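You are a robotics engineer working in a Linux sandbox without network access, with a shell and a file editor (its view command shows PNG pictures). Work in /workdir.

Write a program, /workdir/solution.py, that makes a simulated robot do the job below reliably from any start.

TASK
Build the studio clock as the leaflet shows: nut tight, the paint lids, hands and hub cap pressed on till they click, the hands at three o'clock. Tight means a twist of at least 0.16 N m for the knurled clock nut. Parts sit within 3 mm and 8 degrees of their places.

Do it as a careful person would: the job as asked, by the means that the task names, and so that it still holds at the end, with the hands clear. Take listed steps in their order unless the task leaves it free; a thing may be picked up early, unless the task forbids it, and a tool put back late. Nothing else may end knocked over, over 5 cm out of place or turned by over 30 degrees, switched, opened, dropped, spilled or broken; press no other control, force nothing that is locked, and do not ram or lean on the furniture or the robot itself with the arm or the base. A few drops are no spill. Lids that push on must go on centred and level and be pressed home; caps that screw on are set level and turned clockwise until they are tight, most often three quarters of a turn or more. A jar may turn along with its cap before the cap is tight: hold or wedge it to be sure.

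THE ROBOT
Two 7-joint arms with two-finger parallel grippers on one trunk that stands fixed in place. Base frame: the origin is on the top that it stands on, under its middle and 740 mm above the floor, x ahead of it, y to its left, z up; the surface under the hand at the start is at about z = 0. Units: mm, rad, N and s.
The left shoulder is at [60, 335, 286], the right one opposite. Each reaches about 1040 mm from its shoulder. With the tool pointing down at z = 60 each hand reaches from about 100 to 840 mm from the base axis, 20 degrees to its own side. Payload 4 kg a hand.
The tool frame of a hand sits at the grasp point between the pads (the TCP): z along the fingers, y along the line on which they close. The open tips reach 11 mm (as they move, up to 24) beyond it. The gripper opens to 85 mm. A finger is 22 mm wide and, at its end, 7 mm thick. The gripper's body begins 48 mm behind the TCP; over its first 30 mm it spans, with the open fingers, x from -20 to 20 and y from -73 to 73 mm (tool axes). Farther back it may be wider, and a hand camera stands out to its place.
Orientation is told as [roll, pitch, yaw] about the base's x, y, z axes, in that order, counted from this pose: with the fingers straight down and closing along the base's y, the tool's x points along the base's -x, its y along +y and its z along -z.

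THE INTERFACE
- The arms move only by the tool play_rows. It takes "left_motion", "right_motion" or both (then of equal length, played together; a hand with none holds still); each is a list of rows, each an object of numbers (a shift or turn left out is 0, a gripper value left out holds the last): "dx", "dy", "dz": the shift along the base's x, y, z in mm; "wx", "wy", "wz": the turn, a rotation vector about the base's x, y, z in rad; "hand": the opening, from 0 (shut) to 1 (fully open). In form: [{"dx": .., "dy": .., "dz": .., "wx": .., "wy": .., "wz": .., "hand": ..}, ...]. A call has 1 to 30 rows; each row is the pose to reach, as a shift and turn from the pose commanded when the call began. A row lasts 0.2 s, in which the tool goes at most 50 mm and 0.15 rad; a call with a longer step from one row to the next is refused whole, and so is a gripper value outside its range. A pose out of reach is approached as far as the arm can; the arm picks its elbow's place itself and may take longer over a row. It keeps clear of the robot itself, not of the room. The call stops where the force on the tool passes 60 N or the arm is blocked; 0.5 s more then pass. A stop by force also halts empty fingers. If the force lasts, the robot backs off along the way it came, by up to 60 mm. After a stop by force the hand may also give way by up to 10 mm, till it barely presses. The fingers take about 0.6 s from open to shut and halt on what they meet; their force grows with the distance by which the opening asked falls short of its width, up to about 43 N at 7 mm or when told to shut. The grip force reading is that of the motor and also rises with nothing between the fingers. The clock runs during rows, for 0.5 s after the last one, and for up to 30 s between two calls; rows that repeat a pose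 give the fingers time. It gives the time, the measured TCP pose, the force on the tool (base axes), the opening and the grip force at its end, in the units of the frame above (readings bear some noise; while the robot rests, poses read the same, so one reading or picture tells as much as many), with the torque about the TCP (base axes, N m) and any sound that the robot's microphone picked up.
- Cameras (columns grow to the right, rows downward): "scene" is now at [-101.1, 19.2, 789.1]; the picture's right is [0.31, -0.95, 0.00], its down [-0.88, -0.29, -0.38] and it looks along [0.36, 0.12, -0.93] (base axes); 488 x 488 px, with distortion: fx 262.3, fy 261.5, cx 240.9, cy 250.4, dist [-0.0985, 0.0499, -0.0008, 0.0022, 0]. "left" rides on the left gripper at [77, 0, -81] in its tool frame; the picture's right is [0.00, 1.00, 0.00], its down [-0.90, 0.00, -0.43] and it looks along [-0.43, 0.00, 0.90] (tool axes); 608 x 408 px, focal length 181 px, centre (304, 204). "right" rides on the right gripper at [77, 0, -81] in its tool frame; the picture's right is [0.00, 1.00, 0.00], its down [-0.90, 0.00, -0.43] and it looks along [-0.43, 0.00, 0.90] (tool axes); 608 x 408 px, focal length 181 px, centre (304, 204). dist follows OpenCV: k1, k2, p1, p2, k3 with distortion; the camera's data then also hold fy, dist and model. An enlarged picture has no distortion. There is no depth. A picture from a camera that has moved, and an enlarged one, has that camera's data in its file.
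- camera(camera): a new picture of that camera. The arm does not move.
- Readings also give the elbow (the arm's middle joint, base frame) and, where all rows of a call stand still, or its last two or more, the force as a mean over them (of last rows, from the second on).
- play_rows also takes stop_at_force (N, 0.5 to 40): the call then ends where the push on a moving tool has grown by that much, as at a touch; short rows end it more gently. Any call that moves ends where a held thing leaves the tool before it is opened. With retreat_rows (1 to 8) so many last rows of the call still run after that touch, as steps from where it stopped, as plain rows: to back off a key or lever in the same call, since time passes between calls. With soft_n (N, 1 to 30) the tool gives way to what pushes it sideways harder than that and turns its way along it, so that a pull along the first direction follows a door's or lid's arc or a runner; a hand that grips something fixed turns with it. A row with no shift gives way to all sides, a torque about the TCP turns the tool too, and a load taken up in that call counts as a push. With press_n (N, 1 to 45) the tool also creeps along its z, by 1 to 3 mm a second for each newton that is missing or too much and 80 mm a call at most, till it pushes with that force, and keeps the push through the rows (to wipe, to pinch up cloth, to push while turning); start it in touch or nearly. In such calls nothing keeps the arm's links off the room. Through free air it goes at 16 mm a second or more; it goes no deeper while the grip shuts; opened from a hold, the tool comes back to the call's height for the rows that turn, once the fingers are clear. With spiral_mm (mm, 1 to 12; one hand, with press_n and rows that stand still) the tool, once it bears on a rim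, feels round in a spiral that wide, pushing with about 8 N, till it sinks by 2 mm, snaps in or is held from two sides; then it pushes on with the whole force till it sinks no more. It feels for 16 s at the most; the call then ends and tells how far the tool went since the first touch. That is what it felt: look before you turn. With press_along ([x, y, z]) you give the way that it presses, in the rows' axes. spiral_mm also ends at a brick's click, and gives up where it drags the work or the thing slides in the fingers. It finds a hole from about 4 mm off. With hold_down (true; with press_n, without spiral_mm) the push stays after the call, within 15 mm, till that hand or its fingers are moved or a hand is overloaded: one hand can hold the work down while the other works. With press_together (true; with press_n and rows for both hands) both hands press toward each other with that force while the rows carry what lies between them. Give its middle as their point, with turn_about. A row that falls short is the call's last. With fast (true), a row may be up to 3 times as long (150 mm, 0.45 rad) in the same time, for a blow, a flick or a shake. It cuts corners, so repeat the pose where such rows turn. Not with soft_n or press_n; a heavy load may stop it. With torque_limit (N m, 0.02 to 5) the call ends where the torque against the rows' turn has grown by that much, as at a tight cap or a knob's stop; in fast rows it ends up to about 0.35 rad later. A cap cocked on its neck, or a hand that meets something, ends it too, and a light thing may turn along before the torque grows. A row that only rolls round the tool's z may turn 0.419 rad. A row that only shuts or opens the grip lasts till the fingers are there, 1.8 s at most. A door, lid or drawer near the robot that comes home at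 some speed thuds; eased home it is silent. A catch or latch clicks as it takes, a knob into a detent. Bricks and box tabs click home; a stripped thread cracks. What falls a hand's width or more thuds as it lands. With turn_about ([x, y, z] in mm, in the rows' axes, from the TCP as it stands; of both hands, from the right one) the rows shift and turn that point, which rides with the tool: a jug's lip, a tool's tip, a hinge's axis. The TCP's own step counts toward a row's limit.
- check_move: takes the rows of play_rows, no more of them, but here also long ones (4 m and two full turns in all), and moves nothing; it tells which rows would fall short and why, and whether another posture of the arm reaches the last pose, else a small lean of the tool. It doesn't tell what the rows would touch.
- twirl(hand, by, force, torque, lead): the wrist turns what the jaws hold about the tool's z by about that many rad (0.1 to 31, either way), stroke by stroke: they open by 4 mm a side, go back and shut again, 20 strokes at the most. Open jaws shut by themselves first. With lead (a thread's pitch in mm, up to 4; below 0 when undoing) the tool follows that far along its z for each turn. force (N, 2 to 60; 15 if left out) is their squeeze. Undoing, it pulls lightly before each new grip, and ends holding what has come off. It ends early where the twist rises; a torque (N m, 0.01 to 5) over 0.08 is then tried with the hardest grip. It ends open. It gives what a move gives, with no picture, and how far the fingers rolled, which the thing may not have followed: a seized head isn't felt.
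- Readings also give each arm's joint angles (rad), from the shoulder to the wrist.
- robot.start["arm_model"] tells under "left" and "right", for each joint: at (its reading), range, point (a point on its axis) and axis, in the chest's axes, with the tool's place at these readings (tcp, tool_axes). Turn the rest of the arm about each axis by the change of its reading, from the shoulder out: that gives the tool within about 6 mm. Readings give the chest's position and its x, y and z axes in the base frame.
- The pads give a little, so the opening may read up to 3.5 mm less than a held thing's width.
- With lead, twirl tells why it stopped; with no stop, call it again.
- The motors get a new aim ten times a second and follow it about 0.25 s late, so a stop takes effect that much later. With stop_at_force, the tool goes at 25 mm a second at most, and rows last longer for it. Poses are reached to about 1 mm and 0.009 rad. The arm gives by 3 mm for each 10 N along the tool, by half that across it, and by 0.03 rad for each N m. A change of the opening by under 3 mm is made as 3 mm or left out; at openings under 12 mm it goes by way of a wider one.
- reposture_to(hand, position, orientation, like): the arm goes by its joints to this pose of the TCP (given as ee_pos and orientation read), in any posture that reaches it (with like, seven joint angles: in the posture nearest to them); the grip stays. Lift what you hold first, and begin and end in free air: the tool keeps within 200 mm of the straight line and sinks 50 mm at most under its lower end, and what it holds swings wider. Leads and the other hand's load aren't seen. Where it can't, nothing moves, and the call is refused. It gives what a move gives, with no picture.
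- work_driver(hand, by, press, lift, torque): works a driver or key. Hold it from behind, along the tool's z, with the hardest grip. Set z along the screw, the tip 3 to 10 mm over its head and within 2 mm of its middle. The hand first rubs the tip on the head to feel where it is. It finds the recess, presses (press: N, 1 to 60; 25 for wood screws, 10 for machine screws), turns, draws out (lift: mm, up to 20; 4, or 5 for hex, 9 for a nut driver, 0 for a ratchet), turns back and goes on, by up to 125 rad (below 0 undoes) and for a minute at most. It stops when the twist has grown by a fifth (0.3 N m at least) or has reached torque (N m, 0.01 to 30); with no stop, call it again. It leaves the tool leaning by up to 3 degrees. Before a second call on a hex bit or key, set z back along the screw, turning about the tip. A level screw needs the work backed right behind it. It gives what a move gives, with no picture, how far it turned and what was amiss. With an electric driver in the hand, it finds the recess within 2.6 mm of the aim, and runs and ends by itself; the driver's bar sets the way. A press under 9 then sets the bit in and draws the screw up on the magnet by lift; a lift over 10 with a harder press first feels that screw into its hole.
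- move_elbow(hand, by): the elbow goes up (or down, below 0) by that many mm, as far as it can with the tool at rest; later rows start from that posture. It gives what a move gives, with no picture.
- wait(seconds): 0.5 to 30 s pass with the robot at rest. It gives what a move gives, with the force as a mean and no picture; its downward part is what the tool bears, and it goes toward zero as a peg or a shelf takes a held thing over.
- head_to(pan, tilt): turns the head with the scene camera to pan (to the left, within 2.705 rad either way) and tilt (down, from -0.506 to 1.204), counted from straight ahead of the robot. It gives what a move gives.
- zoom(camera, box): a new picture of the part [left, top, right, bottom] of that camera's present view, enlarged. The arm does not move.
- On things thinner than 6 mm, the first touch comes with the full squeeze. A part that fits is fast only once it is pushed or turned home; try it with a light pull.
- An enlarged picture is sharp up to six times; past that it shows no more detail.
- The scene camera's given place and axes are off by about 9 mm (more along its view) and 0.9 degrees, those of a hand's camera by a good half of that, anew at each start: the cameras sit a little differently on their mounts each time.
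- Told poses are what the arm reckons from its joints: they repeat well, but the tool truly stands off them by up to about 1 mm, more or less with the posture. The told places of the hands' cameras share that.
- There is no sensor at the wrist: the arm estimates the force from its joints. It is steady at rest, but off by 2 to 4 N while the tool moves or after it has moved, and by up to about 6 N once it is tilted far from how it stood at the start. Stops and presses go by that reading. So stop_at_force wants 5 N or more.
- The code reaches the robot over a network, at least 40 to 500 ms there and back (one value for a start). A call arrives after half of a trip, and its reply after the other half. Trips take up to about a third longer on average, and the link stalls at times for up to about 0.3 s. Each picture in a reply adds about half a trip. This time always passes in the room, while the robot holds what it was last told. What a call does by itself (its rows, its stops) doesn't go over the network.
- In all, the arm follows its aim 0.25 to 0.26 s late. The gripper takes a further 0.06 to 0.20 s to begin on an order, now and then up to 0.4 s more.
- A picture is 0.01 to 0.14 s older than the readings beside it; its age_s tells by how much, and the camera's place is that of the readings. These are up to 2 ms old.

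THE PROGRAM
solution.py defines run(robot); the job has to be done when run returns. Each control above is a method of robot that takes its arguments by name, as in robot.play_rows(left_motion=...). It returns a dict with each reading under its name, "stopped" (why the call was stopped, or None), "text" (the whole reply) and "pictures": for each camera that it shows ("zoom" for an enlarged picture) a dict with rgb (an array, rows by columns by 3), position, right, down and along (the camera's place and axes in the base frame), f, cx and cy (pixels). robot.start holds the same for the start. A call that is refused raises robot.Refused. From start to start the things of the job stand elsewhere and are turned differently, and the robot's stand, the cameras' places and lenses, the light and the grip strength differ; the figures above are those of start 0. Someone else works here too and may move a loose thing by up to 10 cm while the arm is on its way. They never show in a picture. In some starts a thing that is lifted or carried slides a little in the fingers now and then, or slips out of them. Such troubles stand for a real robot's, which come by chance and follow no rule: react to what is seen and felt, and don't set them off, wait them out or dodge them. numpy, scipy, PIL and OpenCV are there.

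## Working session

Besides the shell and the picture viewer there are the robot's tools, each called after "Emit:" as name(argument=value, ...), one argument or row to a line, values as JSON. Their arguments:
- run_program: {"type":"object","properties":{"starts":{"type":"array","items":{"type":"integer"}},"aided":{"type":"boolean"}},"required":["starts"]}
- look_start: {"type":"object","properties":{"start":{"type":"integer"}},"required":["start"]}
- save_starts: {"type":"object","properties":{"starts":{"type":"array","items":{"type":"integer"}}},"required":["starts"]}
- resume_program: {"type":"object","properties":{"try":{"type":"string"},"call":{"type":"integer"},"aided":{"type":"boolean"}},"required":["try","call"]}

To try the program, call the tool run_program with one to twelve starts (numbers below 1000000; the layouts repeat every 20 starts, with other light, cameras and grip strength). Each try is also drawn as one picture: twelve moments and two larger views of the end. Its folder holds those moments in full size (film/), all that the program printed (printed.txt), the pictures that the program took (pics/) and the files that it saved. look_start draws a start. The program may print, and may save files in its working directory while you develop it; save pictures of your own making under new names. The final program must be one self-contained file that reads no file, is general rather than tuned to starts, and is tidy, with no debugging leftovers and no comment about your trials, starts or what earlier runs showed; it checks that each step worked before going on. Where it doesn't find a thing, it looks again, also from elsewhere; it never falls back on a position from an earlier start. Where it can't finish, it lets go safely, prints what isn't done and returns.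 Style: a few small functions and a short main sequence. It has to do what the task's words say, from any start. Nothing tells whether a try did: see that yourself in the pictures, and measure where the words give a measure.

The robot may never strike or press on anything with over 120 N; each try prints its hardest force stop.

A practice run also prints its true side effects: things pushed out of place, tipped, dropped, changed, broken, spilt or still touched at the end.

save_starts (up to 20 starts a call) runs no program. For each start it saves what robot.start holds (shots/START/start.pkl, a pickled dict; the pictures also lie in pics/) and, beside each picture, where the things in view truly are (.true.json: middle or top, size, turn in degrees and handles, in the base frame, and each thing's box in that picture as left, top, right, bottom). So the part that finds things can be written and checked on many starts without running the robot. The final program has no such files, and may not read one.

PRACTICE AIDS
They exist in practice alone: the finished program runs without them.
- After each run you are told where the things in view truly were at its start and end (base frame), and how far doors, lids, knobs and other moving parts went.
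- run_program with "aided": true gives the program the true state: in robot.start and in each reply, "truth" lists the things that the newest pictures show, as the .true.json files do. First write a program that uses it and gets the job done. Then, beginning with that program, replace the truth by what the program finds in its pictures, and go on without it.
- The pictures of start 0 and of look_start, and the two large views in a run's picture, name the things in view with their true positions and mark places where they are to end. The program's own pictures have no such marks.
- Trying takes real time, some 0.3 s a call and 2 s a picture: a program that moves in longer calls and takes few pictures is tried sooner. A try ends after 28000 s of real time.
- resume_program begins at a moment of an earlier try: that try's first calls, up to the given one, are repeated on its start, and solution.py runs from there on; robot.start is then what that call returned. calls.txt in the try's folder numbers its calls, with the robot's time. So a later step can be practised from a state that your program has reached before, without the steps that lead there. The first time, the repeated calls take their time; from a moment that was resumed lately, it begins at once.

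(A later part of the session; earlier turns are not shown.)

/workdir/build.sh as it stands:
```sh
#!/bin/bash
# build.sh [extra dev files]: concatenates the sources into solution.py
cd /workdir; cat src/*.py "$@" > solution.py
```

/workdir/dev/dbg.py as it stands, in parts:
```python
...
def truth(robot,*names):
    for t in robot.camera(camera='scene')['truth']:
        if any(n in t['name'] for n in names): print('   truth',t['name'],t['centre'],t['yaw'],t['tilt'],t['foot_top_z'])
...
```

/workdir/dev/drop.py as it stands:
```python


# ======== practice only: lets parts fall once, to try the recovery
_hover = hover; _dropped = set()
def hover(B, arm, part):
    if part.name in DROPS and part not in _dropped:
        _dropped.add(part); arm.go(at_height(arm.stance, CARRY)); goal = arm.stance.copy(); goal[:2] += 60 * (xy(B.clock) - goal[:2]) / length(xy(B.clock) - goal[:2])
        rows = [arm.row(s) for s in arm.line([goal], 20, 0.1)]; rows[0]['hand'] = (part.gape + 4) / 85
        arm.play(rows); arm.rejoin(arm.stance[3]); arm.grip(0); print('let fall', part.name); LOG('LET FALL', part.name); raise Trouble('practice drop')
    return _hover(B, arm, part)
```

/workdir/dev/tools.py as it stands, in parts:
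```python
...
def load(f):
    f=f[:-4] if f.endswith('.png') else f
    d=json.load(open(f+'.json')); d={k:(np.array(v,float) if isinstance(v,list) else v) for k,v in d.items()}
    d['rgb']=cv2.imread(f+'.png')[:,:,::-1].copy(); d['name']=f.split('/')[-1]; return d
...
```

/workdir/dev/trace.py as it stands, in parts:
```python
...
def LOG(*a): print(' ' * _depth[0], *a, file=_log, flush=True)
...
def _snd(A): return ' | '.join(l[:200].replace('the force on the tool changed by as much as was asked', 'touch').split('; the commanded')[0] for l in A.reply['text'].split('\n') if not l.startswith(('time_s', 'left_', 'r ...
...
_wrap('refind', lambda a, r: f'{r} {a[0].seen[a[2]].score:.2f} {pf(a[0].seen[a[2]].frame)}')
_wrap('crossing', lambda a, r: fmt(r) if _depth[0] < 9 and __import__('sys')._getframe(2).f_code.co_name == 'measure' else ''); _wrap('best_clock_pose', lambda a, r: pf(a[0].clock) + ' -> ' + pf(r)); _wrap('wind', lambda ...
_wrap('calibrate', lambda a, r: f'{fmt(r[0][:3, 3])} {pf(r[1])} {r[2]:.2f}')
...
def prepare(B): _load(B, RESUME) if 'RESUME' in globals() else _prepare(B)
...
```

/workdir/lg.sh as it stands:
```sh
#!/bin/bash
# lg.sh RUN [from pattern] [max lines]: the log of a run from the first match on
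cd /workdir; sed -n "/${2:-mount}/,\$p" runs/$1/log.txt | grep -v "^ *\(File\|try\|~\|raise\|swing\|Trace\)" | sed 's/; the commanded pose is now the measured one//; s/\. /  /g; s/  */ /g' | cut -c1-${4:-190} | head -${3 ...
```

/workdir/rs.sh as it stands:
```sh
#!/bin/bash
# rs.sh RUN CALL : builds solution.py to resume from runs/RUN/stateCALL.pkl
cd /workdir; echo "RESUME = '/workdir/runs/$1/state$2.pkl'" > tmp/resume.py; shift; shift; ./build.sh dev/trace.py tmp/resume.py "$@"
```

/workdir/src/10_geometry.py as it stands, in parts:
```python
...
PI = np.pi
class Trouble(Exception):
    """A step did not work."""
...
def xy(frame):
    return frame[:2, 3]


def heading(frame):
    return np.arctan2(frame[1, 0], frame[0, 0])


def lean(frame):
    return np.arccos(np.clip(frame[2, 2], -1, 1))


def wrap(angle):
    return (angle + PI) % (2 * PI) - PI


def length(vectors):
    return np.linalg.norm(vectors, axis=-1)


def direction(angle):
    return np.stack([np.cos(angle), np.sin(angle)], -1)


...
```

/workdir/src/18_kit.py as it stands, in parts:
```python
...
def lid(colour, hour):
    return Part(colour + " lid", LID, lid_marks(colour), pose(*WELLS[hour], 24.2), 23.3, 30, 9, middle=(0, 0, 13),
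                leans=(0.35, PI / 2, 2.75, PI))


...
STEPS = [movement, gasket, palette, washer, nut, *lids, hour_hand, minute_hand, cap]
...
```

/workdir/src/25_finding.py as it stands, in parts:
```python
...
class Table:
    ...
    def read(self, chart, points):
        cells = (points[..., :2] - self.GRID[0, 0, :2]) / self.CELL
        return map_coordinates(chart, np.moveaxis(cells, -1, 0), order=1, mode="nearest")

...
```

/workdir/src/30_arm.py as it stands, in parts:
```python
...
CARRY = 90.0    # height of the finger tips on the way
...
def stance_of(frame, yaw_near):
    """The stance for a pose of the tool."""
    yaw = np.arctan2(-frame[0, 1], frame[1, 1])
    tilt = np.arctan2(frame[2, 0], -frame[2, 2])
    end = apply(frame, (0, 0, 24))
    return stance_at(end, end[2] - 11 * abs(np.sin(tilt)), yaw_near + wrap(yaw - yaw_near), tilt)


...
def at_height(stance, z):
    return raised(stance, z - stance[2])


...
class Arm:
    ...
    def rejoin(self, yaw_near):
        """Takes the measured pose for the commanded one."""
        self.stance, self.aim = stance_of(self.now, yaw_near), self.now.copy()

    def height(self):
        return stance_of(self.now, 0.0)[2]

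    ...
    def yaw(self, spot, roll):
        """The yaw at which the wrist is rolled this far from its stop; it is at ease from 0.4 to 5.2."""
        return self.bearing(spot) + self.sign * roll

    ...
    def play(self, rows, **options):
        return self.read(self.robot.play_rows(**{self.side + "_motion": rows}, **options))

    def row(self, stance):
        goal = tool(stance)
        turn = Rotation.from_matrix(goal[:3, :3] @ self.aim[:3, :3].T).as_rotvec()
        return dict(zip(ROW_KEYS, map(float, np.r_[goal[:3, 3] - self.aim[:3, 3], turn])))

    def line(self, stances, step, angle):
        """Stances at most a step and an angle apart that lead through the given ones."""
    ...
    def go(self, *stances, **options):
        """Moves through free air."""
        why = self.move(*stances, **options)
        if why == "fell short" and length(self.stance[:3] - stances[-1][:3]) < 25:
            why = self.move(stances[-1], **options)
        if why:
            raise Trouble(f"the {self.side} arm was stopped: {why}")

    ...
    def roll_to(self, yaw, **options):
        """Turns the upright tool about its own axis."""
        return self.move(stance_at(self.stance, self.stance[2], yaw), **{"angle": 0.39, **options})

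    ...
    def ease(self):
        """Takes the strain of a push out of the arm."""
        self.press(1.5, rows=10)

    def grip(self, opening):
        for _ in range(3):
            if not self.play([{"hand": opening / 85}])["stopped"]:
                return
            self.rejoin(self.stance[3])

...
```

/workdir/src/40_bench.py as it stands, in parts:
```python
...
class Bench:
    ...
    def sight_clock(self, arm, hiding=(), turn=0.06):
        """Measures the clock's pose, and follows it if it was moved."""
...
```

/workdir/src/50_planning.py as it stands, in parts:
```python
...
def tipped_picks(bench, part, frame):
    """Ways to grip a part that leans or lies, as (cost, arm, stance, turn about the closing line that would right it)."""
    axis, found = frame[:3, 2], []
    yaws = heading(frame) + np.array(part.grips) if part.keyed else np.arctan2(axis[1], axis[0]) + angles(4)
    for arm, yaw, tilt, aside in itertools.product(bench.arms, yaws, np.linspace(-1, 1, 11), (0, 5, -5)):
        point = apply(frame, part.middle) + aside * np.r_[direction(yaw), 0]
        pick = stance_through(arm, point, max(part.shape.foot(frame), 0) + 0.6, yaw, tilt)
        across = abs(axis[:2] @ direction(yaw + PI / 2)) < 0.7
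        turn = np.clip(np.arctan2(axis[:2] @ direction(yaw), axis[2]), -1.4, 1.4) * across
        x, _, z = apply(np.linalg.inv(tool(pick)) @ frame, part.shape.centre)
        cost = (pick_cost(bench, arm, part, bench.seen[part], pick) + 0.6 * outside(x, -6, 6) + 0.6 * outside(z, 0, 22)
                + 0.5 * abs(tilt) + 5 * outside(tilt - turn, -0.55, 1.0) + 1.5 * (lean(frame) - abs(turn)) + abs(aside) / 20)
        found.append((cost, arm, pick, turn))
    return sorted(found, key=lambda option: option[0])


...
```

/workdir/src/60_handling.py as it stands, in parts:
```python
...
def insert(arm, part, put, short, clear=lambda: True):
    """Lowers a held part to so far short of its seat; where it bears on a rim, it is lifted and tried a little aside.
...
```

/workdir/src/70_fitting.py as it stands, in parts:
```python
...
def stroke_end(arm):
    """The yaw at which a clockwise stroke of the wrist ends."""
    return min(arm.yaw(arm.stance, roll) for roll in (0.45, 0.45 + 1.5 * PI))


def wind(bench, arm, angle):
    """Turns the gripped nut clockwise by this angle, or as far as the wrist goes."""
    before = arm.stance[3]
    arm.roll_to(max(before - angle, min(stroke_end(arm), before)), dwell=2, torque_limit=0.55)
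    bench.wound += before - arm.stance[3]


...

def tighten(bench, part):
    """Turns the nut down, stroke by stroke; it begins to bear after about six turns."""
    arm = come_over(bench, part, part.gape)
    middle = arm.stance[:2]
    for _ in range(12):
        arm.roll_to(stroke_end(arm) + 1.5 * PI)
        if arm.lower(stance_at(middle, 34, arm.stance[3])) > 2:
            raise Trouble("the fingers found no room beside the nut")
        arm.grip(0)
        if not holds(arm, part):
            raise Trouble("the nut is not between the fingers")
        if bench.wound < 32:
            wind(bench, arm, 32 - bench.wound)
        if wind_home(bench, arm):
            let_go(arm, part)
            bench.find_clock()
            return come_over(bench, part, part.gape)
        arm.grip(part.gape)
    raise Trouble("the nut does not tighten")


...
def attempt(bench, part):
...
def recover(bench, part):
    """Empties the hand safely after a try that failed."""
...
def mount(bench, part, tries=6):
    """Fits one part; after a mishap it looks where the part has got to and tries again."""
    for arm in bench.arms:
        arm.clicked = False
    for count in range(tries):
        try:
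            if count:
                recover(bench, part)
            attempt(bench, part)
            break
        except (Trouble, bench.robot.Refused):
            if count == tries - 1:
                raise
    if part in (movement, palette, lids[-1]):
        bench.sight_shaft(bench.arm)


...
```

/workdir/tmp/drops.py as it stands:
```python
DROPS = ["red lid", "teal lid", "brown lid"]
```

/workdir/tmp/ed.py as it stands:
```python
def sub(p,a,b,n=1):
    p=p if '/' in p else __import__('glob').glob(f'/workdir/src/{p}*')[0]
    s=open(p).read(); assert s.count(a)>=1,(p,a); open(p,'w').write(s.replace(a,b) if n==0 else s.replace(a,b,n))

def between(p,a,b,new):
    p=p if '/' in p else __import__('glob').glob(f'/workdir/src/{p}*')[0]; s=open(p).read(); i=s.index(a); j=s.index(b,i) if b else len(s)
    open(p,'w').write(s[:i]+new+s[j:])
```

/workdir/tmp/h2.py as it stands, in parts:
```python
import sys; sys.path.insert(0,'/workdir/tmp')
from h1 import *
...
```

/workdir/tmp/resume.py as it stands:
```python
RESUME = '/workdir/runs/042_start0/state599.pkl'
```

```bash
cd /workdir; ./lg.sh 049_start18 "LET FALL brown" 200 165 | grep -v "^ *\(choose [0-9]\|loc se\|loc si\|seek\|find\|bring\|stance_over\)" | head -60
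```

```text
 LET FALL brown lid
 !! TROUBLE practice drop
 recover brown lid #707 t1240
 look_for brown lid #708 t1241
 sits False
 survey #717 t1263
 survey hour 0.91[365 -46.] minute 0.81[422 -13.] brown 0.76[ 270 -160.] hub 0.68[ 469 -104.] wall 720.0
 take brown lid #737 t1288
 refind True 0.70 [ 271.35 -160.75 1.32 0 0 ]
 loc measure v185 s0.29 [ 271.76 -163.37 1.33 0 0 ] d [ 0.41 -2.62 0 ] 0.0
 crossing [ 271.04 -161.11 5.62]
 tumbled v186 v187 0.80 [ 271.38 -159.64 19.67] axis [-0.19 -0.43 -0.88]
 choose_righting 2.9 right [ 269.79 -165.58 0.6 -0.41 -0.6 ] [ 322.39 -237.72 3.03 -1.05 0.8 ]
 lower -0.1 [ 270.2 -165.64 0.47 -0.42 -0.6 ] F[ 0.5 2 -0.2] o35.7 
 grip 0 -> [ 270.2 -165.64 0.47 -0.42 -0.6 ] F[ 0.5 2.2 -0.1] o27.9 
 !! TROUBLE the brown lid is not between the fingers
 recover brown lid #750 t1319
 grip 32 -> [ 270.2 -165.64 0.37 -0.42 -0.6 ] F[ 0.5 2 -0.3] o31.9 
 take brown lid #752 t1321
 refind True 0.69 [ 271.42 -160.68 1.67 0 0 ]
 loc measure v188 s0.22 [ 270.46 -163.29 3.36 0 0 ] d [-0.96 -2.61 1.69] 0.0
 crossing [ 270.81 -161.89 4.19]
 tumbled v189 v190 0.85 [ 271.76 -160.1 20.12] axis [-0.24 -0.42 -0.88]
 choose_righting 3.1 right [ 268.5 -165.44 0.6 -0.51 0.8 ] [ 325.13 -242.54 5.58 -1.05 -0.6 ]
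 lower 0.1 [ 268.71 -165.38 0.65 -0.51 0.8 ] F[-2.9 -3.8 0.9] o34.9 
 grip 0 -> [ 268.71 -165.38 0.65 -0.51 0.8 ] F[-2.8 -3.8 0.9] o27.5 
 !! TROUBLE the brown lid is not between the fingers
 recover brown lid #762 t1340
 grip 32 -> [ 268.78 -165.34 0.65 -0.51 0.8 ] F[-2.8 -3.8 0.6] o31.3 
 take brown lid #764 t1343
 refind True 0.71 [ 270.95 -161.17 2.18 0 0 ]
 loc measure v191 s0.23 [ 269.88 -163.32 3.54 0 0 ] d [-1.07 -2.15 1.36] 0.0
 crossing [ 270.4 -162.22 3.78]
 tumbled v192 v193 0.83 [ 271.19 -160.31 20.02] axis [-0.23 -0.42 -0.88]
 choose_righting 3.0 right [ 265.22 -164.15 0.6 -0.5 -0.4 ] [ 323.85 -233.68 5.57 -1.57 1 ]
 lower -0.2 [ 264.88 -164.38 0.41 -0.49 -0.4 ] F[-2.4 -0.5 0.3] o35.7 
 grip 0 -> [ 264.88 -164.28 0.31 -0.49 -0.4 ] F[-2.3 -0.4 0.4] o27.5 
 !! TROUBLE the brown lid is not between the fingers
 recover brown lid #774 t1362
 grip 32 -> [ 264.88 -164.28 0.31 -0.49 -0.4 ] F[-2.4 -0.5 0.3] o31.3 
 take brown lid #776 t1364
 refind True 0.72 [ 270.91 -161.72 2.84 0 0 ]
 loc measure v194 s0.27 [ 269.6 -163.69 3.84 0 0 ] d [-1.31 -1.97 1 ] 0.0
 crossing [ 270.31 -162.74 3.65]
 tumbled v195 v196 0.84 [ 271.04 -160.96 20.01] axis [-0.22 -0.42 -0.88]
 choose_righting 3.2 left [ 268.71 -165.32 0.6 1.08 -0.6 ] [ 323.11 -243.28 5.92 1.05 0.8 ]
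 move fell short [ 269.61 -164.67 32.9 1.08 -0.6 ] F[ 0.9 2.7 -2.6] o35.3 left hand out of reach, approached as far as the arm can: row 1 (row 1: the arm would meet 
 lower 32.3 [ 269.61 -164.67 32.9 1.08 -0.6 ] F[ 0.9 2.7 -2.6] o35.3 left hand out of reach, approached as far as the arm can: row 1 (row 1: the arm would meet the o
 !! TROUBLE the fingers found no room beside the brown lid
 recover brown lid #790 t1396
 grip 39 -> [ 269.61 -164.67 32.8 1.08 -0.6 ] F[ 1 2.6 -2.7] o39.3 
 take brown lid #792 t1398
 refind True 0.71 [ 271.22 -161.98 2.16 0 0 ]
 loc measure v197 s0.27 [ 270.87 -163.48 2.98 0 0 ] d [-0.35 -1.51 0.82] 0.0
 crossing [ 270.85 -162.33 4.93]
 tumbled v198 v199 0.79 [ 271.34 -160.93 19.9 ] axis [-0.21 -0.42 -0.88]
 choose_righting 3.2 right [ 267.62 -165.88 0.6 -3.61 -0.6 ] [ 326.12 -236.52 2.84 -1.57 0.8 ]
 lower 0.1 [ 267.63 -166.09 0.69 -3.61 -0.6 ] F[-2.9 -3.7 -0.6] o35.7 
 grip 0 -> [ 267.73 -166.19 0.79 -3.61 -0.6 ] F[-2.9 -3.9 -0.1] o27.9 
 !! TROUBLE the brown lid is not between the fingers
```

```bash
cd /workdir && for r in 5 18; do sed -n '/mount nut/,/mount pink/p' runs/049_start$r/log.txt | grep "wind\|sight_clock" | sed 's/\. /  /g; s/  */ /g' | awk '/wind/{printf "%s:%s@%s ", $2,$4,$6} /sight_clock/{printf "(%s) ", $NF}'; echo; done
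```

```text
(-0.1) 3.14:-0.03@2.4 (0.2) 29.58:0.04@7.1 (0.1) 24.86:0.06@11.8 (-0.3) 20.15:-0.19@16.6 (-0.1) 15.44:-0.06@21.3 (-0.2) 10.73:-0.11@26.0 (-0.1) 6.01:-0.08@30.7 (0.4) 1.30:-0.06@32.0 (-0.2) 0.20:0.03@32.2 (-0.1) 0.20:-0.05@32.4 (0.0) 0.20:-0.06@32.6 (-0.0) 0.20:0.00@32.8 (-0.0) 0.20:-0.09@33.0 (-0.0) 0.20:-0.08@33.2 (-0.1) 0.20:0.01@33.4 (0.0) 0.20:-0.11@33.6 (-0.0) 0.20:0.12@33.8 (0.1) 0.20:-0.17@34.0 (-0.2) 0.20:-0.22@34.2 (-0.0) 0.20:-0.16@34.4 (0.1) 0.20:-0.05@34.6 (-0.0) 0.20:-0.09@34.8 (-0.1) 0.20:0.00@35.0 (0.2) 0.20:-0.18@35.2 (0.0) 0.20:-0.22@35.4 (-0.1) (-0.0) 0.20:-0.04@35.6 (0.0) 0.20:-0.29@35.8 (-0.0) 0.20:-0.28@36.0 (-0.0) 0.20:-0.16@36.2 (0.0) 0.20:-0.10@36.4 (-0.0) 0.20:-0.04@36.6 (-0.2) 0.20:0.05@36.8 (-0.1) 0.20:0.08@37.0 (0.1) 0.20:-0.06@37.2 (-0.2) 0.20:-0.02@37.4 (-0.1) 0.20:-0.03@37.6 (-0.0) 0.20:0.08@37.8 (-0.4) 0.20:0.06@38.0 (-9.3) 0.07:0.18@38.1 (-3.1) (0.0) (0.0) 
(0.0) 3.14:0.01@2.3 (-0.0) 29.74:-0.19@7.0 (-0.2) 25.03:-0.20@11.7 (-0.1) 20.31:0.01@16.4 (-0.0) 15.60:-0.06@21.1 (0.0) 10.89:-0.28@25.8 (-0.1) 6.18:-0.10@30.5 (-0.2) 1.46:-0.06@32.0 (-0.0) 0.20:-0.16@32.2 (0.0) 0.20:-0.11@32.4 (0.0) 0.20:0.00@32.6 (0.0) 0.20:-0.07@32.8 (0.0) 0.20:-0.11@33.0 (0.0) 0.20:-0.02@33.2 (0.0) 0.20:-0.06@33.4 (0.1) 0.20:-0.11@33.6 (-0.0) 0.20:0.08@33.8 (0.0) 0.20:-0.17@34.0 (-0.1) 0.20:0.06@34.2 (-0.1) 0.20:-0.06@34.4 (0.0) 0.20:-0.09@34.6 (-0.0) 0.20:-0.02@34.8 (-0.0) 0.20:-0.12@35.0 (0.0) 0.20:0.00@35.2 (-0.0) (-0.0) 0.20:-0.03@35.4 (0.0) 0.20:-0.17@35.6 (0.2) 0.20:-0.13@35.8 (-0.2) 0.20:-0.02@36.0 (0.1) 0.20:-0.02@36.2 (-0.2) 0.20:-0.08@36.4 (0.3) 0.20:-0.04@36.6 (0.0) 0.20:-0.04@36.8 (-0.4) 0.20:-0.04@37.0 (0.3) 0.20:-0.04@37.2 (-0.9) 0.20:-0.10@37.4 (0.2) 0.20:-0.04@37.6 (-0.3) 0.20:-0.04@37.8 (-0.1) 0.20:0.01@38.0 (0.0) 0.20:0.13@38.2 (-0.9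) 0.20:0.14@38.4 (-9.6) 0.07:0.06@38.5 (-3.6) (-0.3) (-0.0) 
```

```bash
cd /workdir
python3 - <<'E'
import sys; sys.path.insert(0,'/workdir/tmp')
from ed import *
sub('18','leans=(0.35, PI / 2, 2.75, PI)','leans=(0.35, PI / 2, 2.65)')
sub('50','''        across = abs(axis[:2] @ direction(yaw + PI / 2)) < 0.7
        turn = np.clip(np.arctan2(axis[:2] @ direction(yaw), axis[2]), -1.4, 1.4) * across
''','''        skew = abs(axis[:2] @ direction(yaw + PI / 2))
        turn = np.clip(np.arctan2(axis[:2] @ direction(yaw), axis[2]), -1.4, 1.4) * (skew < 0.7)
''')
sub('50',''' + 1.5 * (lean(frame) - abs(turn)) + abs(aside) / 20)''',''' + 1.5 * (lean(frame) - abs(turn))
                + 30 * skew * (1 - skew) + abs(aside) / 20)''')
between('70','    for count in range(tries):','    if part in (movement, palette','''    for left in reversed(range(tries)):
        try:
            attempt(bench, part)
            break
        except (Trouble, bench.robot.Refused):
            with suppress(Trouble, bench.robot.Refused):
                recover(bench, part)
            if not left:
                raise
''')
E
for r in 5 18; do grep -n "tighten\|mount nut\|mount pink\|find_clock" runs/049_start$r/log.txt | head -4; sed -n '/wound 38.[15]/,/find_clock/p' runs/049_start$r/log.txt | sed 's/\. /  /g; s/  */ /g' | cut -c1-150 | head -6; grep -A4 "find_clock" runs/049_start$r/log.txt | grep "seek_clock T" | head -1;  grep -n "press_n" runs/049_start$r/calls.txt | sed -n '5,12p' | cut -c1-110; done; for r in runs/047*; do grep "twist" $r/log.txt | awk '{printf "%s@%s ", $2, $4}'; echo; done
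```

```text
152: mount nut #180 t333
276:  find_clock  #317 t524
287: mount pink lid #327 t540
324:   find_clock  #360 t585
 wind 0.07 twist 0.18 wound 38.1
 loc sight_clock v92 s1.00 [296.88 246.24 0.5 9.85 0.38] d [-0.02 0.35 -0.03] -3.1
 grip 29 -> [297.56 246.28 33.78 2 0 ] F[-0.1 -0.3 -1.1] o29.3 
 move fell short [297.02 247.16 86.48 1.99 0 ] F[ 0.5 0.3 -0.5] o29.3 q[-0.07 0.28 -0.48 2.39 0.26 0.52 0.54]
 find_clock #317 t524
   seek_clock True [297.79 245.85 0.47 9.82 0. ]
146: mount nut #172 t350
291:  find_clock  #326 t572
304: mount pink lid #340 t608
344:   find_clock  #380 t676
 wind 0.07 twist 0.06 wound 38.5
 loc sight_clock v95 s0.93 [186.56 148.56 0.87 -1.3 0.63] d [-0.76 0.59 0.12] -3.6
 grip 29 -> [186.58 149.19 32.79 -2.54 -0 ] F[ 0.1 -2.3 0.8] o29.2 
 move fell short [185.97 148.4 85.3 -2.55 0 ] F[-0.7 -0.5 -0.9] o29.2 q[ 1.15 0.67 -0.26 1.61 0.21 0.89 -0.9 ]
 find_clock #326 t572
    seek_clock True [186.67 149.71 -0.06 -5.51 0. ]
0.38@36.3 
0.24@35.0 
0.07@29.5 0.08@31.4 0.16@31.9 0.34@35.4 

0.19@23.6 0.13@24.8 0.13@29.7 0.16@31.0 0.18@32.0 0.13@34.5 0.16@34.8 0.47@35.2 
0.07@33.9 0.20@35.1 0.36@35.7 
0.34@35.2 
0.26@23.6 
0.19@35.7 0.24@36.4 
0.10@24.0 0.01@25.9 0.12@29.1 0.18@35.1 0.26@35.5 
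0.21@35.2 0.30@35.8 
0.16@35.9 0.35@36.2 
```

```bash
cd /workdir && sed -n '304,319p' runs/049_start5/calls.txt | cut -c1-100; sed -n '316,326p' runs/049_start18/calls.txt | cut -c1-100
```

```text
304 512.6 s play_rows
305 512.7 s zoom
306 514.1 s play_rows
307 514.2 s zoom
308 515.7 s play_rows
309 515.7 s zoom
310 517.2 s play_rows
311 517.2 s zoom
312 518.7 s play_rows
313 518.8 s zoom
314 520.3 s play_rows
315 521.7 s play_rows
316 523.4 s play_rows
317 524.1 s play_rows
318 526.3 s play_rows
319 528.7 s reposture_to
316 561.6 s zoom
317 563.1 s play_rows
318 563.3 s zoom
319 564.8 s play_rows
320 564.9 s zoom
321 566.5 s play_rows
322 566.5 s zoom
323 568.2 s play_rows
324 569.6 s play_rows
325 571.4 s play_rows
326 572.2 s play_rows
```

```bash
cd /workdir && cat > dev/t2.py <<'E'


def _run(robot):
    B = Bench(robot); prepare(B); arm = B.arm
    for A in B.arms: A.read(robot.start); A.rejoin(A.stance[3])
    arm.rejoin(arm.yaw(arm.stance, 2.8)); B.built = STEPS[:4]; B.placed = nut
    B.sight_clock(arm); rel0 = None
    def steps(n, step, **k):
        nonlocal rel0
        T = []; h = heading(B.clock)
        for _ in range(n):
            arm.roll_to(arm.stance[3] - step, dwell=2, **k); T.append(arm.twist)
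            if 'heard' in arm.reply['text']: print(_snd(arm))
        B.sight_clock(arm, turn=min(n * step, .25)); rel = heading(B.clock) - stance_of(arm.now, arm.stance[3])[3]; rel0 = rel if rel0 is None else rel0
        print(f"p{k.get('press_n', 0)} T {np.mean(T):.2f} sd {np.std(T):.2f} rel {wrap(rel - rel0):.3f} clock {wrap(heading(B.clock) - h):.2f} z {arm.height():.1f} Fz {arm.reply[arm.side + '_contact_force'][2]} o {arm.opening}")
        return wrap(h - heading(B.clock))
    for _ in range(12):
        if steps(6, 0.025) > 0.12: break
    steps(8, 0.025)
    for force in (3, 5, 8, 12, 18, 26):
        if arm.stance[3] < stroke_end(arm) - 0.1: break
        steps(4, 0.05, press_n=force)
E
./rs.sh 049_start5 180 dev/t2.py
```

```text
(no output)
```

Emit:
resume_program(
  try="049_start5",
  call=303,
  aided=true,
)

```text
start 5: the program ran to its end; ended at 640 s after 124 calls; force stops 0; side effects: clock palette is still touched; clock washer is still touched; clock nut is still touched; picture: runs/050_start5/film.png
truly, at the start (base frame, mm): clock back middle [297.0, 248.0, 15.0], turned -64.0 degrees; clock movement middle [496.0, -143.0, 31.0], turned 103.0 degrees; rubber gasket middle [226.0, 38.0, 17.0], turned -87.0 degrees; wooden palette middle [275.0, 524.0, 34.0], turned -7.0 degrees; brass washer middle [275.0, 41.0, 17.0], turned -87.0 degrees; knurled clock nut middle [337.0, 2.0, 13.0], turned -110.0 degrees; yellow paint lid middle [110.0, 11.0, 11.0], turned 61.0 degrees; orange paint lid middle [155.0, -96.0, 11.0], turned -77.0 degrees; red paint lid middle [253.0, -46.0, 11.0], turned 73.0 degrees; pink paint lid middle [368.0, -50.0, 11.0], turned -91.0 degrees; purple paint lid middle [375.0, -201.0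, 11.0], turned 38.0 degrees; blue paint lid middle [370.0, -151.0, 11.0], turned 2.0 degrees; teal paint lid middle [303.0, -50.0, 11.0], turned -99.0 degrees; green paint lid middle [414.0, -52.0, 11.0], turned -93.0 degrees; brown paint lid middle [282.0, -178.0, 11.0], turned 65.0 degrees; black paint lid middle [485.0, -78.0, 11.0], turned -96.0 degrees
truly, at the end (base frame, mm): clock back middle [296.0, 246.0, 15.0], turned 4.0 degrees; clock movement middle [296.0, 252.0, 35.0], turned 3.0 degrees; wooden palette middle [260.0, 244.0, 26.0], turned 3.0 degrees; brass washer middle [296.0, 246.0, 31.0], turned -163.0 degrees; knurled clock nut middle [296.0, 246.0, 36.0], turned -109.0 degrees; yellow paint lid middle [110.0, 11.0, 11.0], turned 61.0 degrees; orange paint lid middle [155.0, -96.0, 11.0], turned -77.0 degrees; red paint lid middle [253.0, -46.0, 11.0], turned 73.0 degrees; pink paint lid middle [368.0, -50.0, 11.0], turned -91.0 degrees; purple paint lid middle [375.0, -201.0, 11.0], turned 38.0 degrees; blue paint lid middle [370.0, -151.0, 11.0], turned 2.0 degrees; teal paint lid middle [303.0, -50.0, 11.0], turned -99.0 degrees; green paint lid middle [414.0, -52.0, 11.0], turned -93.0 degrees; brown paint lid middle [282.0, -178.0, 11.0], turned 65.0 degrees; black paint lid middle [485.0, -78.0, 11.0], turned -96.0 degrees; grey paint lid middle [406.0, -278.0, 11.0], turned 172.0 degrees
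p0 T -0.05 sd 0.03 rel 0.000 clock -0.00 z 34.9 Fz -1.7 o 21.3
p0 T -0.13 sd 0.03 rel 0.146 clock 0.00 z 34.8 Fz -0.2 o 21.3
p0 T -0.10 sd 0.03 rel 0.287 clock -0.00 z 35.3 Fz -1.7 o 21.3
p0 T -0.12 sd 0.04 rel 0.435 clock -0.01 z 35.2 Fz -1.2 o 21.7
p0 T 0.08 sd 0.04 rel 0.555 clock -0.03 z 34.9 Fz -1.1 o 21.7
p0 T 0.16 sd 0.05 rel 0.636 clock -0.07 z 35.1 Fz -0.1 o 21.7
p0 T 0.23 sd 0.03 rel 0.716 clock -0.06 z 34.9 Fz -1.4 o 21.7
p0 T 0.21 sd 0.05 rel 0.858 clock -0.01 z 34.5 Fz -2.3 o 22.4
p0 T 0.08 sd 0.06 rel 0.946 clock -0.07 z 35.8 Fz -1.3 o 22.4
p0 T 0.11 sd 0.05 rel 1.096 clock -0.00 z 34.6 Fz -1.1 o 22.4
p0 T 0.04 sd 0.07 rel 1.251 clock 0.00 z 35.0 Fz -1.0 o 22.0
p0 T -0.10 sd 0.10 rel 1.397 clock -0.00 z 35.0 Fz -1.4 o 21.3
p0 T 0.36 sd 0.08 rel 1.502 clock -0.08 z 35.2 Fz -0.7 o 21.3
p3 T 0.29 sd 0.12 rel 1.701 clock -0.00 z 34.0 Fz 1.9 o 22.4
p5 T 0.22 sd 0.09 rel 1.906 clock -0.00 z 33.7 Fz 3.7 o 22.4
p8 T -0.05 sd 0.07 rel 2.113 clock 0.00 z 33.0 Fz 10.1 o 22.0
p12 T -0.10 sd 0.19 rel 2.301 clock -0.00 z 31.6 Fz 14.2 o 21.3
p18 T 0.13 sd 0.05 rel 2.499 clock -0.00 z 30.8 Fz 19.8 o 21.7
p26 T 0.27 sd 0.09 rel 2.692 clock -0.00 z 29.8 Fz 27.7 o 22.4
built 4 cpu 6
```

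```bash
cd /workdir
python3 - <<'E'
import sys; sys.path.insert(0,'/workdir/tmp')
from ed import *
between('70','def wind(','def tighten','''def wind(bench, arm, angle, **options):
    """Turns the gripped nut clockwise by this angle, or as far as the wrist goes."""
    before = arm.stance[3]
    arm.roll_to(max(before - angle, min(stroke_end(arm), before)), dwell=2, **options)
    bench.wound += before - arm.stance[3]


def wind_home(bench, arm):
    """Turns the nut in small steps through the rest of a stroke; tells whether it got tight.

    The torque's reading is rough. Surer signs are that the whole clock turns along or that the fingers ride up on the nut's
    corners; either takes 0.2 N m. The last steps are made while pressing the clock down, which gives some margin."""
    narrowest = arm.opening
    bench.sight_clock(arm, turn=0.25)
    while arm.stance[3] > stroke_end(arm) + 0.5:
        before, narrowest = heading(bench.clock), min(narrowest, arm.opening)
        wind(bench, arm, 0.2)
        bench.sight_clock(arm, turn=0.2)
        if wrap(before - heading(bench.clock)) > 0.07 or arm.opening > narrowest + 0.9:
            for _ in range(2):
                wind(bench, arm, 0.17, press_n=6)
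                bench.sight_clock(arm, turn=0.2)
            arm.ease()
            return True
    return False


''')
sub('70','''        if bench.wound < 32:
            wind(bench, arm, 32 - bench.wound)
''','''        if bench.wound < 33:
            wind(bench, arm, 33 - bench.wound, torque_limit=0.55)
''')
sub('/workdir/dev/trace.py',"twist {a[1].twist:.2f} wound {_B[0].wound:.1f}","twist {a[1].twist:.2f} wound {_B[0].wound:.1f} o{a[1].opening}")
E
cat > dev/drop.py <<'E'


# ======== practice only: lets parts fall once, to try the recovery
_hover = hover; _dropped = set()
def hover(B, arm, part):
    key = int(B.first[1] // 10) if hasattr(B, 'first') else 0
    if part.name in DROPS(B) and part not in _dropped:
        _dropped.add(part); arm.go(at_height(arm.stance, CARRY)); goal = arm.stance.copy(); goal[:2] += 60 * (xy(B.clock) - goal[:2]) / length(xy(B.clock) - goal[:2])
        rows = [arm.row(s) for s in arm.line([goal], 20, 0.1)]; rows[0]['hand'] = (part.gape + 4) / 85
        arm.play(rows); arm.rejoin(arm.stance[3]); arm.grip(0); print('let fall', part.name); LOG('LET FALL', part.name); raise Trouble('practice drop')
    return _hover(B, arm, part)
E
python3 - <<'E'
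import json,glob
for n in (12,14,15,17,18,2):
    T={}
    for f in glob.glob(f'/workdir/shots/{n}/pics/*.true.json'):
        for t in json.load(open(f))['things']: T[t['name']]=t
    print(n, T['clock back'].get('middle'))
E
```

```text
12 None
14 None
15 None
17 None
18 None
2 None
```

```bash
cd /workdir && python3 - <<'E'
import json,glob
for n in (12,14,15,17,18,2):
    T={t['name']:t for t in json.load(open(glob.glob(f'/workdir/runs/03[23]_start{n}/truth.json')[-1])).values()}
    print(n, {k:v for k,v in T['clock back'].items() if k!='box'})
E
```

```text
12 {'name': 'clock back', 'centre': [202.0, 125.0, 15.0], 'size': [201.0, 201.0, 30.0], 'yaw': 81.0, 'tilt': 0, 'foot_top_z': [0.0, 30.0]}
14 {'name': 'clock back', 'centre': [333.0, 261.0, 15.0], 'size': [201.0, 201.0, 30.0], 'yaw': -33.0, 'tilt': 0, 'foot_top_z': [0.0, 30.0]}
15 {'name': 'clock back', 'centre': [266.0, 281.0, 15.0], 'size': [201.0, 201.0, 30.0], 'yaw': 168.0, 'tilt': 0, 'foot_top_z': [0.0, 30.0]}
17 {'name': 'clock back', 'centre': [359.0, 284.0, 15.0], 'size': [201.0, 201.0, 30.0], 'yaw': -109.0, 'tilt': 0, 'foot_top_z': [0.0, 30.0]}
18 {'name': 'clock back', 'centre': [186.0, 149.0, 15.0], 'size': [201.0, 201.0, 30.0], 'yaw': 15.0, 'tilt': 0, 'foot_top_z': [0.0, 30.0]}
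2 {'name': 'clock back', 'centre': [290.0, 256.0, 15.0], 'size': [201.0, 201.0, 30.0], 'yaw': 140.0, 'tilt': 0, 'foot_top_z': [0.0, 30.0]}
```

```bash
cd /workdir && ls && wc -l src/*.py && cat build.sh && cat dev/drop.py && cat tmp/drops.py && cat dev/trace.py
```

```text
build.sh
dev
lg.sh
log.txt
pics
rs.sh
runs
shots
solution.py
src
start0
tmp
tr.sh
  115 src/10_geometry.py
   31 src/15_parts.py
   60 src/17_colours.py
   57 src/18_kit.py
  232 src/20_vision.py
  107 src/25_finding.py
  237 src/30_arm.py
  179 src/40_bench.py
  191 src/50_planning.py
  169 src/60_handling.py
  280 src/70_fitting.py
 1658 total
#!/bin/bash
# build.sh [extra dev files]: concatenates the sources into solution.py
cd /workdir; cat src/*.py "$@" > solution.py


# ======== practice only: lets parts fall once, to try the recovery
_hover = hover; _dropped = set()
def hover(B, arm, part):
    key = int(B.first[1] // 10) if hasattr(B, 'first') else 0
    if part.name in DROPS(B) and part not in _dropped:
        _dropped.add(part); arm.go(at_height(arm.stance, CARRY)); goal = arm.stance.copy(); goal[:2] += 60 * (xy(B.clock) - goal[:2]) / length(xy(B.clock) - goal[:2])
        rows = [arm.row(s) for s in arm.line([goal], 20, 0.1)]; rows[0]['hand'] = (part.gape + 4) / 85
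        arm.play(rows); arm.rejoin(arm.stance[3]); arm.grip(0); print('let fall', part.name); LOG('LET FALL', part.name); raise Trouble('practice drop')
    return _hover(B, arm, part)
DROPS = ["red lid", "teal lid", "brown lid"]


# ======== development tracing (not part of the final program)
import PIL.Image, functools, time, pickle, traceback
np.set_printoptions(precision=2, suppress=True, linewidth=200)
_log = open('log.txt', 'w'); _n = [0]; _depth = [0]; _calls = [0]; _B = [None]
def fmt(a): return np.array2string(np.asarray(a, float), precision=2, suppress_small=True, separator=' ').replace('  ', ' ').replace('  ', ' ')
def pf(T): return 'None' if T is None else fmt(np.r_[T[:3, 3], np.degrees(heading(T)), np.degrees(lean(T))])
def LOG(*a): print(' ' * _depth[0], *a, file=_log, flush=True)
def shot(view, shape, frame, tag):
    im = np.clip(view.rgb, 0, 255).astype(np.uint8).copy()
    pts, n, pix, found = edges(view, shape, frame, 2.5); p = view.project(apply(frame, pts))
    for q, e, f in zip(p, pix, found):
        cv2.circle(im, (int(q[0] * 16), int(q[1] * 16)), 20, (0, 255, 255) if f and length(q - e) < 1.3 else (255, 0, 0), -1, cv2.LINE_AA, 4)
    _n[0] += 1; cv2.putText(im, tag, (4, 400), 0, .7, (255, 255, 0), 2); PIL.Image.fromarray(im).save(f'v{_n[0]:03d}.jpg', quality=85); return _n[0]
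_locate = locate
def locate(view, shape, guess, *a, **k):
    import sys
    who = sys._getframe(1).f_code.co_name; f, s = _locate(view, shape, guess, *a, **k)
    if who not in ('sightings', 'tumbled'): LOG(f'loc {who} v{shot(view, shape, f, who)} s{s:.2f}', pf(f), 'd', fmt(f[:3, 3] - guess[:3, 3]), f'{np.degrees(wrap(heading(f) - heading(guess))):.1f}')
    return f, s
def _wrap(name, show=None, owner=None):
    f = getattr(owner, name) if owner else globals()[name]
    @functools.wraps(f)
    def g(*a, **k):
        tag = ' '.join(x.name if isinstance(x, Part) else x.side if isinstance(x, Arm) else '' for x in a).strip()
        if not show: LOG(f'{name} {tag} #{_calls[0]} t{max(A.reply["time_s"] for A in _B[0].arms):.0f}')
        _depth[0] += 1
        try: r = f(*a, **k)
        except Trouble as e:
            if not getattr(e, 'told', 0): e.told = 1; LOG('!! TROUBLE', e); print(f'#{_calls[0]}', str(e).replace('the ', '').replace('was stopped: stopped in', '')[:60])
            raise
        finally: _depth[0] -= 1
        if show:
            t = show(a, r)
            if t: LOG(name, t)
        return r
    setattr(owner, name, g) if owner else globals().__setitem__(name, g)
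def _snd(A): return ' | '.join(l[:200].replace('the force on the tool changed by as much as was asked', 'touch').split('; the commanded')[0] for l in A.reply['text'].split('\n') if not l.startswith(('time_s', 'left_', 'right_', 'chest', 'head', 'truth')) and 'joints allow' not in l)
def _st(A): return f"{fmt(stance_of(A.now, A.stance[3]))} F{fmt(A.reply[A.side + '_contact_force'])} o{A.opening} {_snd(A)}"
for n in 'mount bring look_for recover take hover set_down face_clock insert tamp tighten'.split(): _wrap(n)
for n in 'survey calibrate sight_shaft find_clock'.split(): _wrap(n, owner=Bench)
_wrap('choose', lambda a, r: f'{r.cost:.1f} {r.arm.side} {fmt(r.pick)} {fmt(r.put)} final {r.final}')
_wrap('choose_righting', lambda a, r: f'{r.cost:.1f} {r.arm.side} {fmt(r.pick)} {fmt(r.put)}'); _wrap('tumbled', lambda a, r: f'v{shot(a[0][1], a[1].shape, r[0], "tumbled")} v{shot(a[0][0], a[1].shape, r[0], "tumbled")} {r[1]:.2f} {fmt(r[0][:3, 3])} axis {fmt(r[0][:3, 2])}')
_wrap('refind', lambda a, r: f'{r} {a[0].seen[a[2]].score:.2f} {pf(a[0].seen[a[2]].frame)}')
_wrap('crossing', lambda a, r: fmt(r) if _depth[0] < 9 and __import__('sys')._getframe(2).f_code.co_name == 'measure' else ''); _wrap('best_clock_pose', lambda a, r: pf(a[0].clock) + ' -> ' + pf(r)); _wrap('wind', lambda a, r: f'{a[2]:.2f} twist {a[1].twist:.2f} wound {_B[0].wound:.1f} o{a[1].opening}')
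_wrap('calibrate', lambda a, r: f'{fmt(r[0][:3, 3])} {pf(r[1])} {r[2]:.2f}')
_wrap('lower', lambda a, r: f'{r:.1f} ' + _st(a[0]), Arm); _wrap('press', lambda a, r: f'{a[1]} {r} ' + _st(a[0]), Arm)
_wrap('grip', lambda a, r: f'{a[1]:.0f} -> {_st(a[0])}', Arm)
_wrap('move', lambda a, r: f'{r[:14] if r else r} {_st(a[0])} q{fmt(a[0].joints)}' if (r and 'as was asked' not in r) or 'heard' in _snd(a[0]) else '', Arm)
_wrap('reaches', lambda a, r: '' if r else 'NO ' + _last[0]['text'][:300], Arm); _wrap('swing', lambda a, r: f'{a[0].side} {fmt(a[1])}', Arm)
_wrap('survey', lambda a, r: ' '.join(f'{p.name.split()[0]} {s.score:.2f}{fmt(xy(s.frame).round())}' for p, s in a[0].seen.items()) + f' wall {a[0].table.wall}', Bench)
_wrap('sight_shaft', lambda a, r: fmt(a[0].shaft), Bench)
_wrap('seek_clock', lambda a, r: f'{r} {pf(a[0].clock)}', Bench)
_last = [None]; _Bench = Bench.__init__
def _init(self, robot): _Bench(self, robot); _B[0] = self
Bench.__init__ = _init
class _Robot:
    def __init__(self, robot): self.r = robot; self.n = 0; self.start = robot.start; self.Refused = robot.Refused
    def __getattr__(self, name):
        def g(**k):
            _calls[0] += 1; _last[0] = getattr(self.r, name)(**k); return _last[0]
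        return g
def _dump(B):
    def vw(v): return dict(png=cv2.imencode('.png', v.rgb.astype(np.uint8))[1], d={k: x for k, x in v.__dict__.items() if k in ('focal', 'middle', 'told', 'camera', 'blockers')})
    views = {id(s.view): vw(s.view) for s in B.seen.values() if s.view is not None}
    D = dict(arms=[{k: x for k, x in A.__dict__.items() if k not in ('robot', 'reply')} for A in B.arms], views=views,
             seen={p.name: (s.score, s.frame, id(s.view)) for p, s in B.seen.items()}, built=[p.name for p in B.built], table=B.table.__dict__,
             rest={k: x for k, x in B.__dict__.items() if k not in ('robot', 'arms', 'seen', 'built', 'table', 'doubts', 'arm', 'placed')}, calls=_calls[0], arm=B.arms.index(B.arm))
    pickle.dump(D, open(f'state{_calls[0]}.pkl', 'wb'))
def _load(B, path):
    D = pickle.load(open(path, 'rb')); P = {p.name: p for p in STEPS}; V = {}
    for k, v in D['views'].items():
        V[k] = View.__new__(View); V[k].__dict__.update(v['d'], blurs={}, rgb=cv2.imdecode(v['png'], 1).astype(np.float32))
    for A, d in zip(B.arms, D['arms']): A.__dict__.update(d)
    B.__dict__.update(D['rest']); B.seen = {P[n]: Sighting(s, f, V.get(v)) for n, (s, f, v) in D['seen'].items()}; B.built = [P[n] for n in D['built']]
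    B.table = Table.__new__(Table); B.table.__dict__.update(D['table']); _calls[0] = D['calls']; B.arm = B.arms[D.get('arm', 0)]
_mount = mount
def mount(B, part):
    if part not in B.built: _dump(B); return _mount(B, part)
_locate_held = locate_held
def locate_held(view, shape, guess, hand, *a):
    f, s = _locate_held(view, shape, guess, hand, *a); R = hand[:3, :3].T
    pickle.dump(dict(png=cv2.imencode('.png', view.rgb.astype(np.uint8))[1], d={k: x for k, x in view.__dict__.items() if k in ('focal', 'middle', 'told', 'camera', 'blockers')},
                     guess=guess, hand=hand, part=STEPS[len(_B[0].built)].name), open(f'hold{_calls[0]}.pkl', 'wb'))
    LOG(f'held v{shot(view, shape, f, "held")} s{s:.2f}', fmt(R @ (f[:3, 3] - guess[:3, 3])), fmt(R @ Rotation.from_matrix(f[:3, :3] @ guess[:3, :3].T).as_rotvec())); return f, s
_wrap('sits', lambda a, r: str(r)); _wrap('stance_over', lambda a, r: f'{r[0].side} {fmt(r[1])}')
_prepare = prepare
def prepare(B): _load(B, RESUME) if 'RESUME' in globals() else _prepare(B)
_run = run
def run(robot):
    t = time.process_time()
    try: _run(_Robot(robot))
    except Exception as e: LOG(traceback.format_exc()); print('CRASH', ''.join(traceback.format_exception(e)[-1 if isinstance(e, Trouble) else -3:])[-400:])
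    print('built', len(_B[0].built), f'cpu {time.process_time() - t:.0f}')
```

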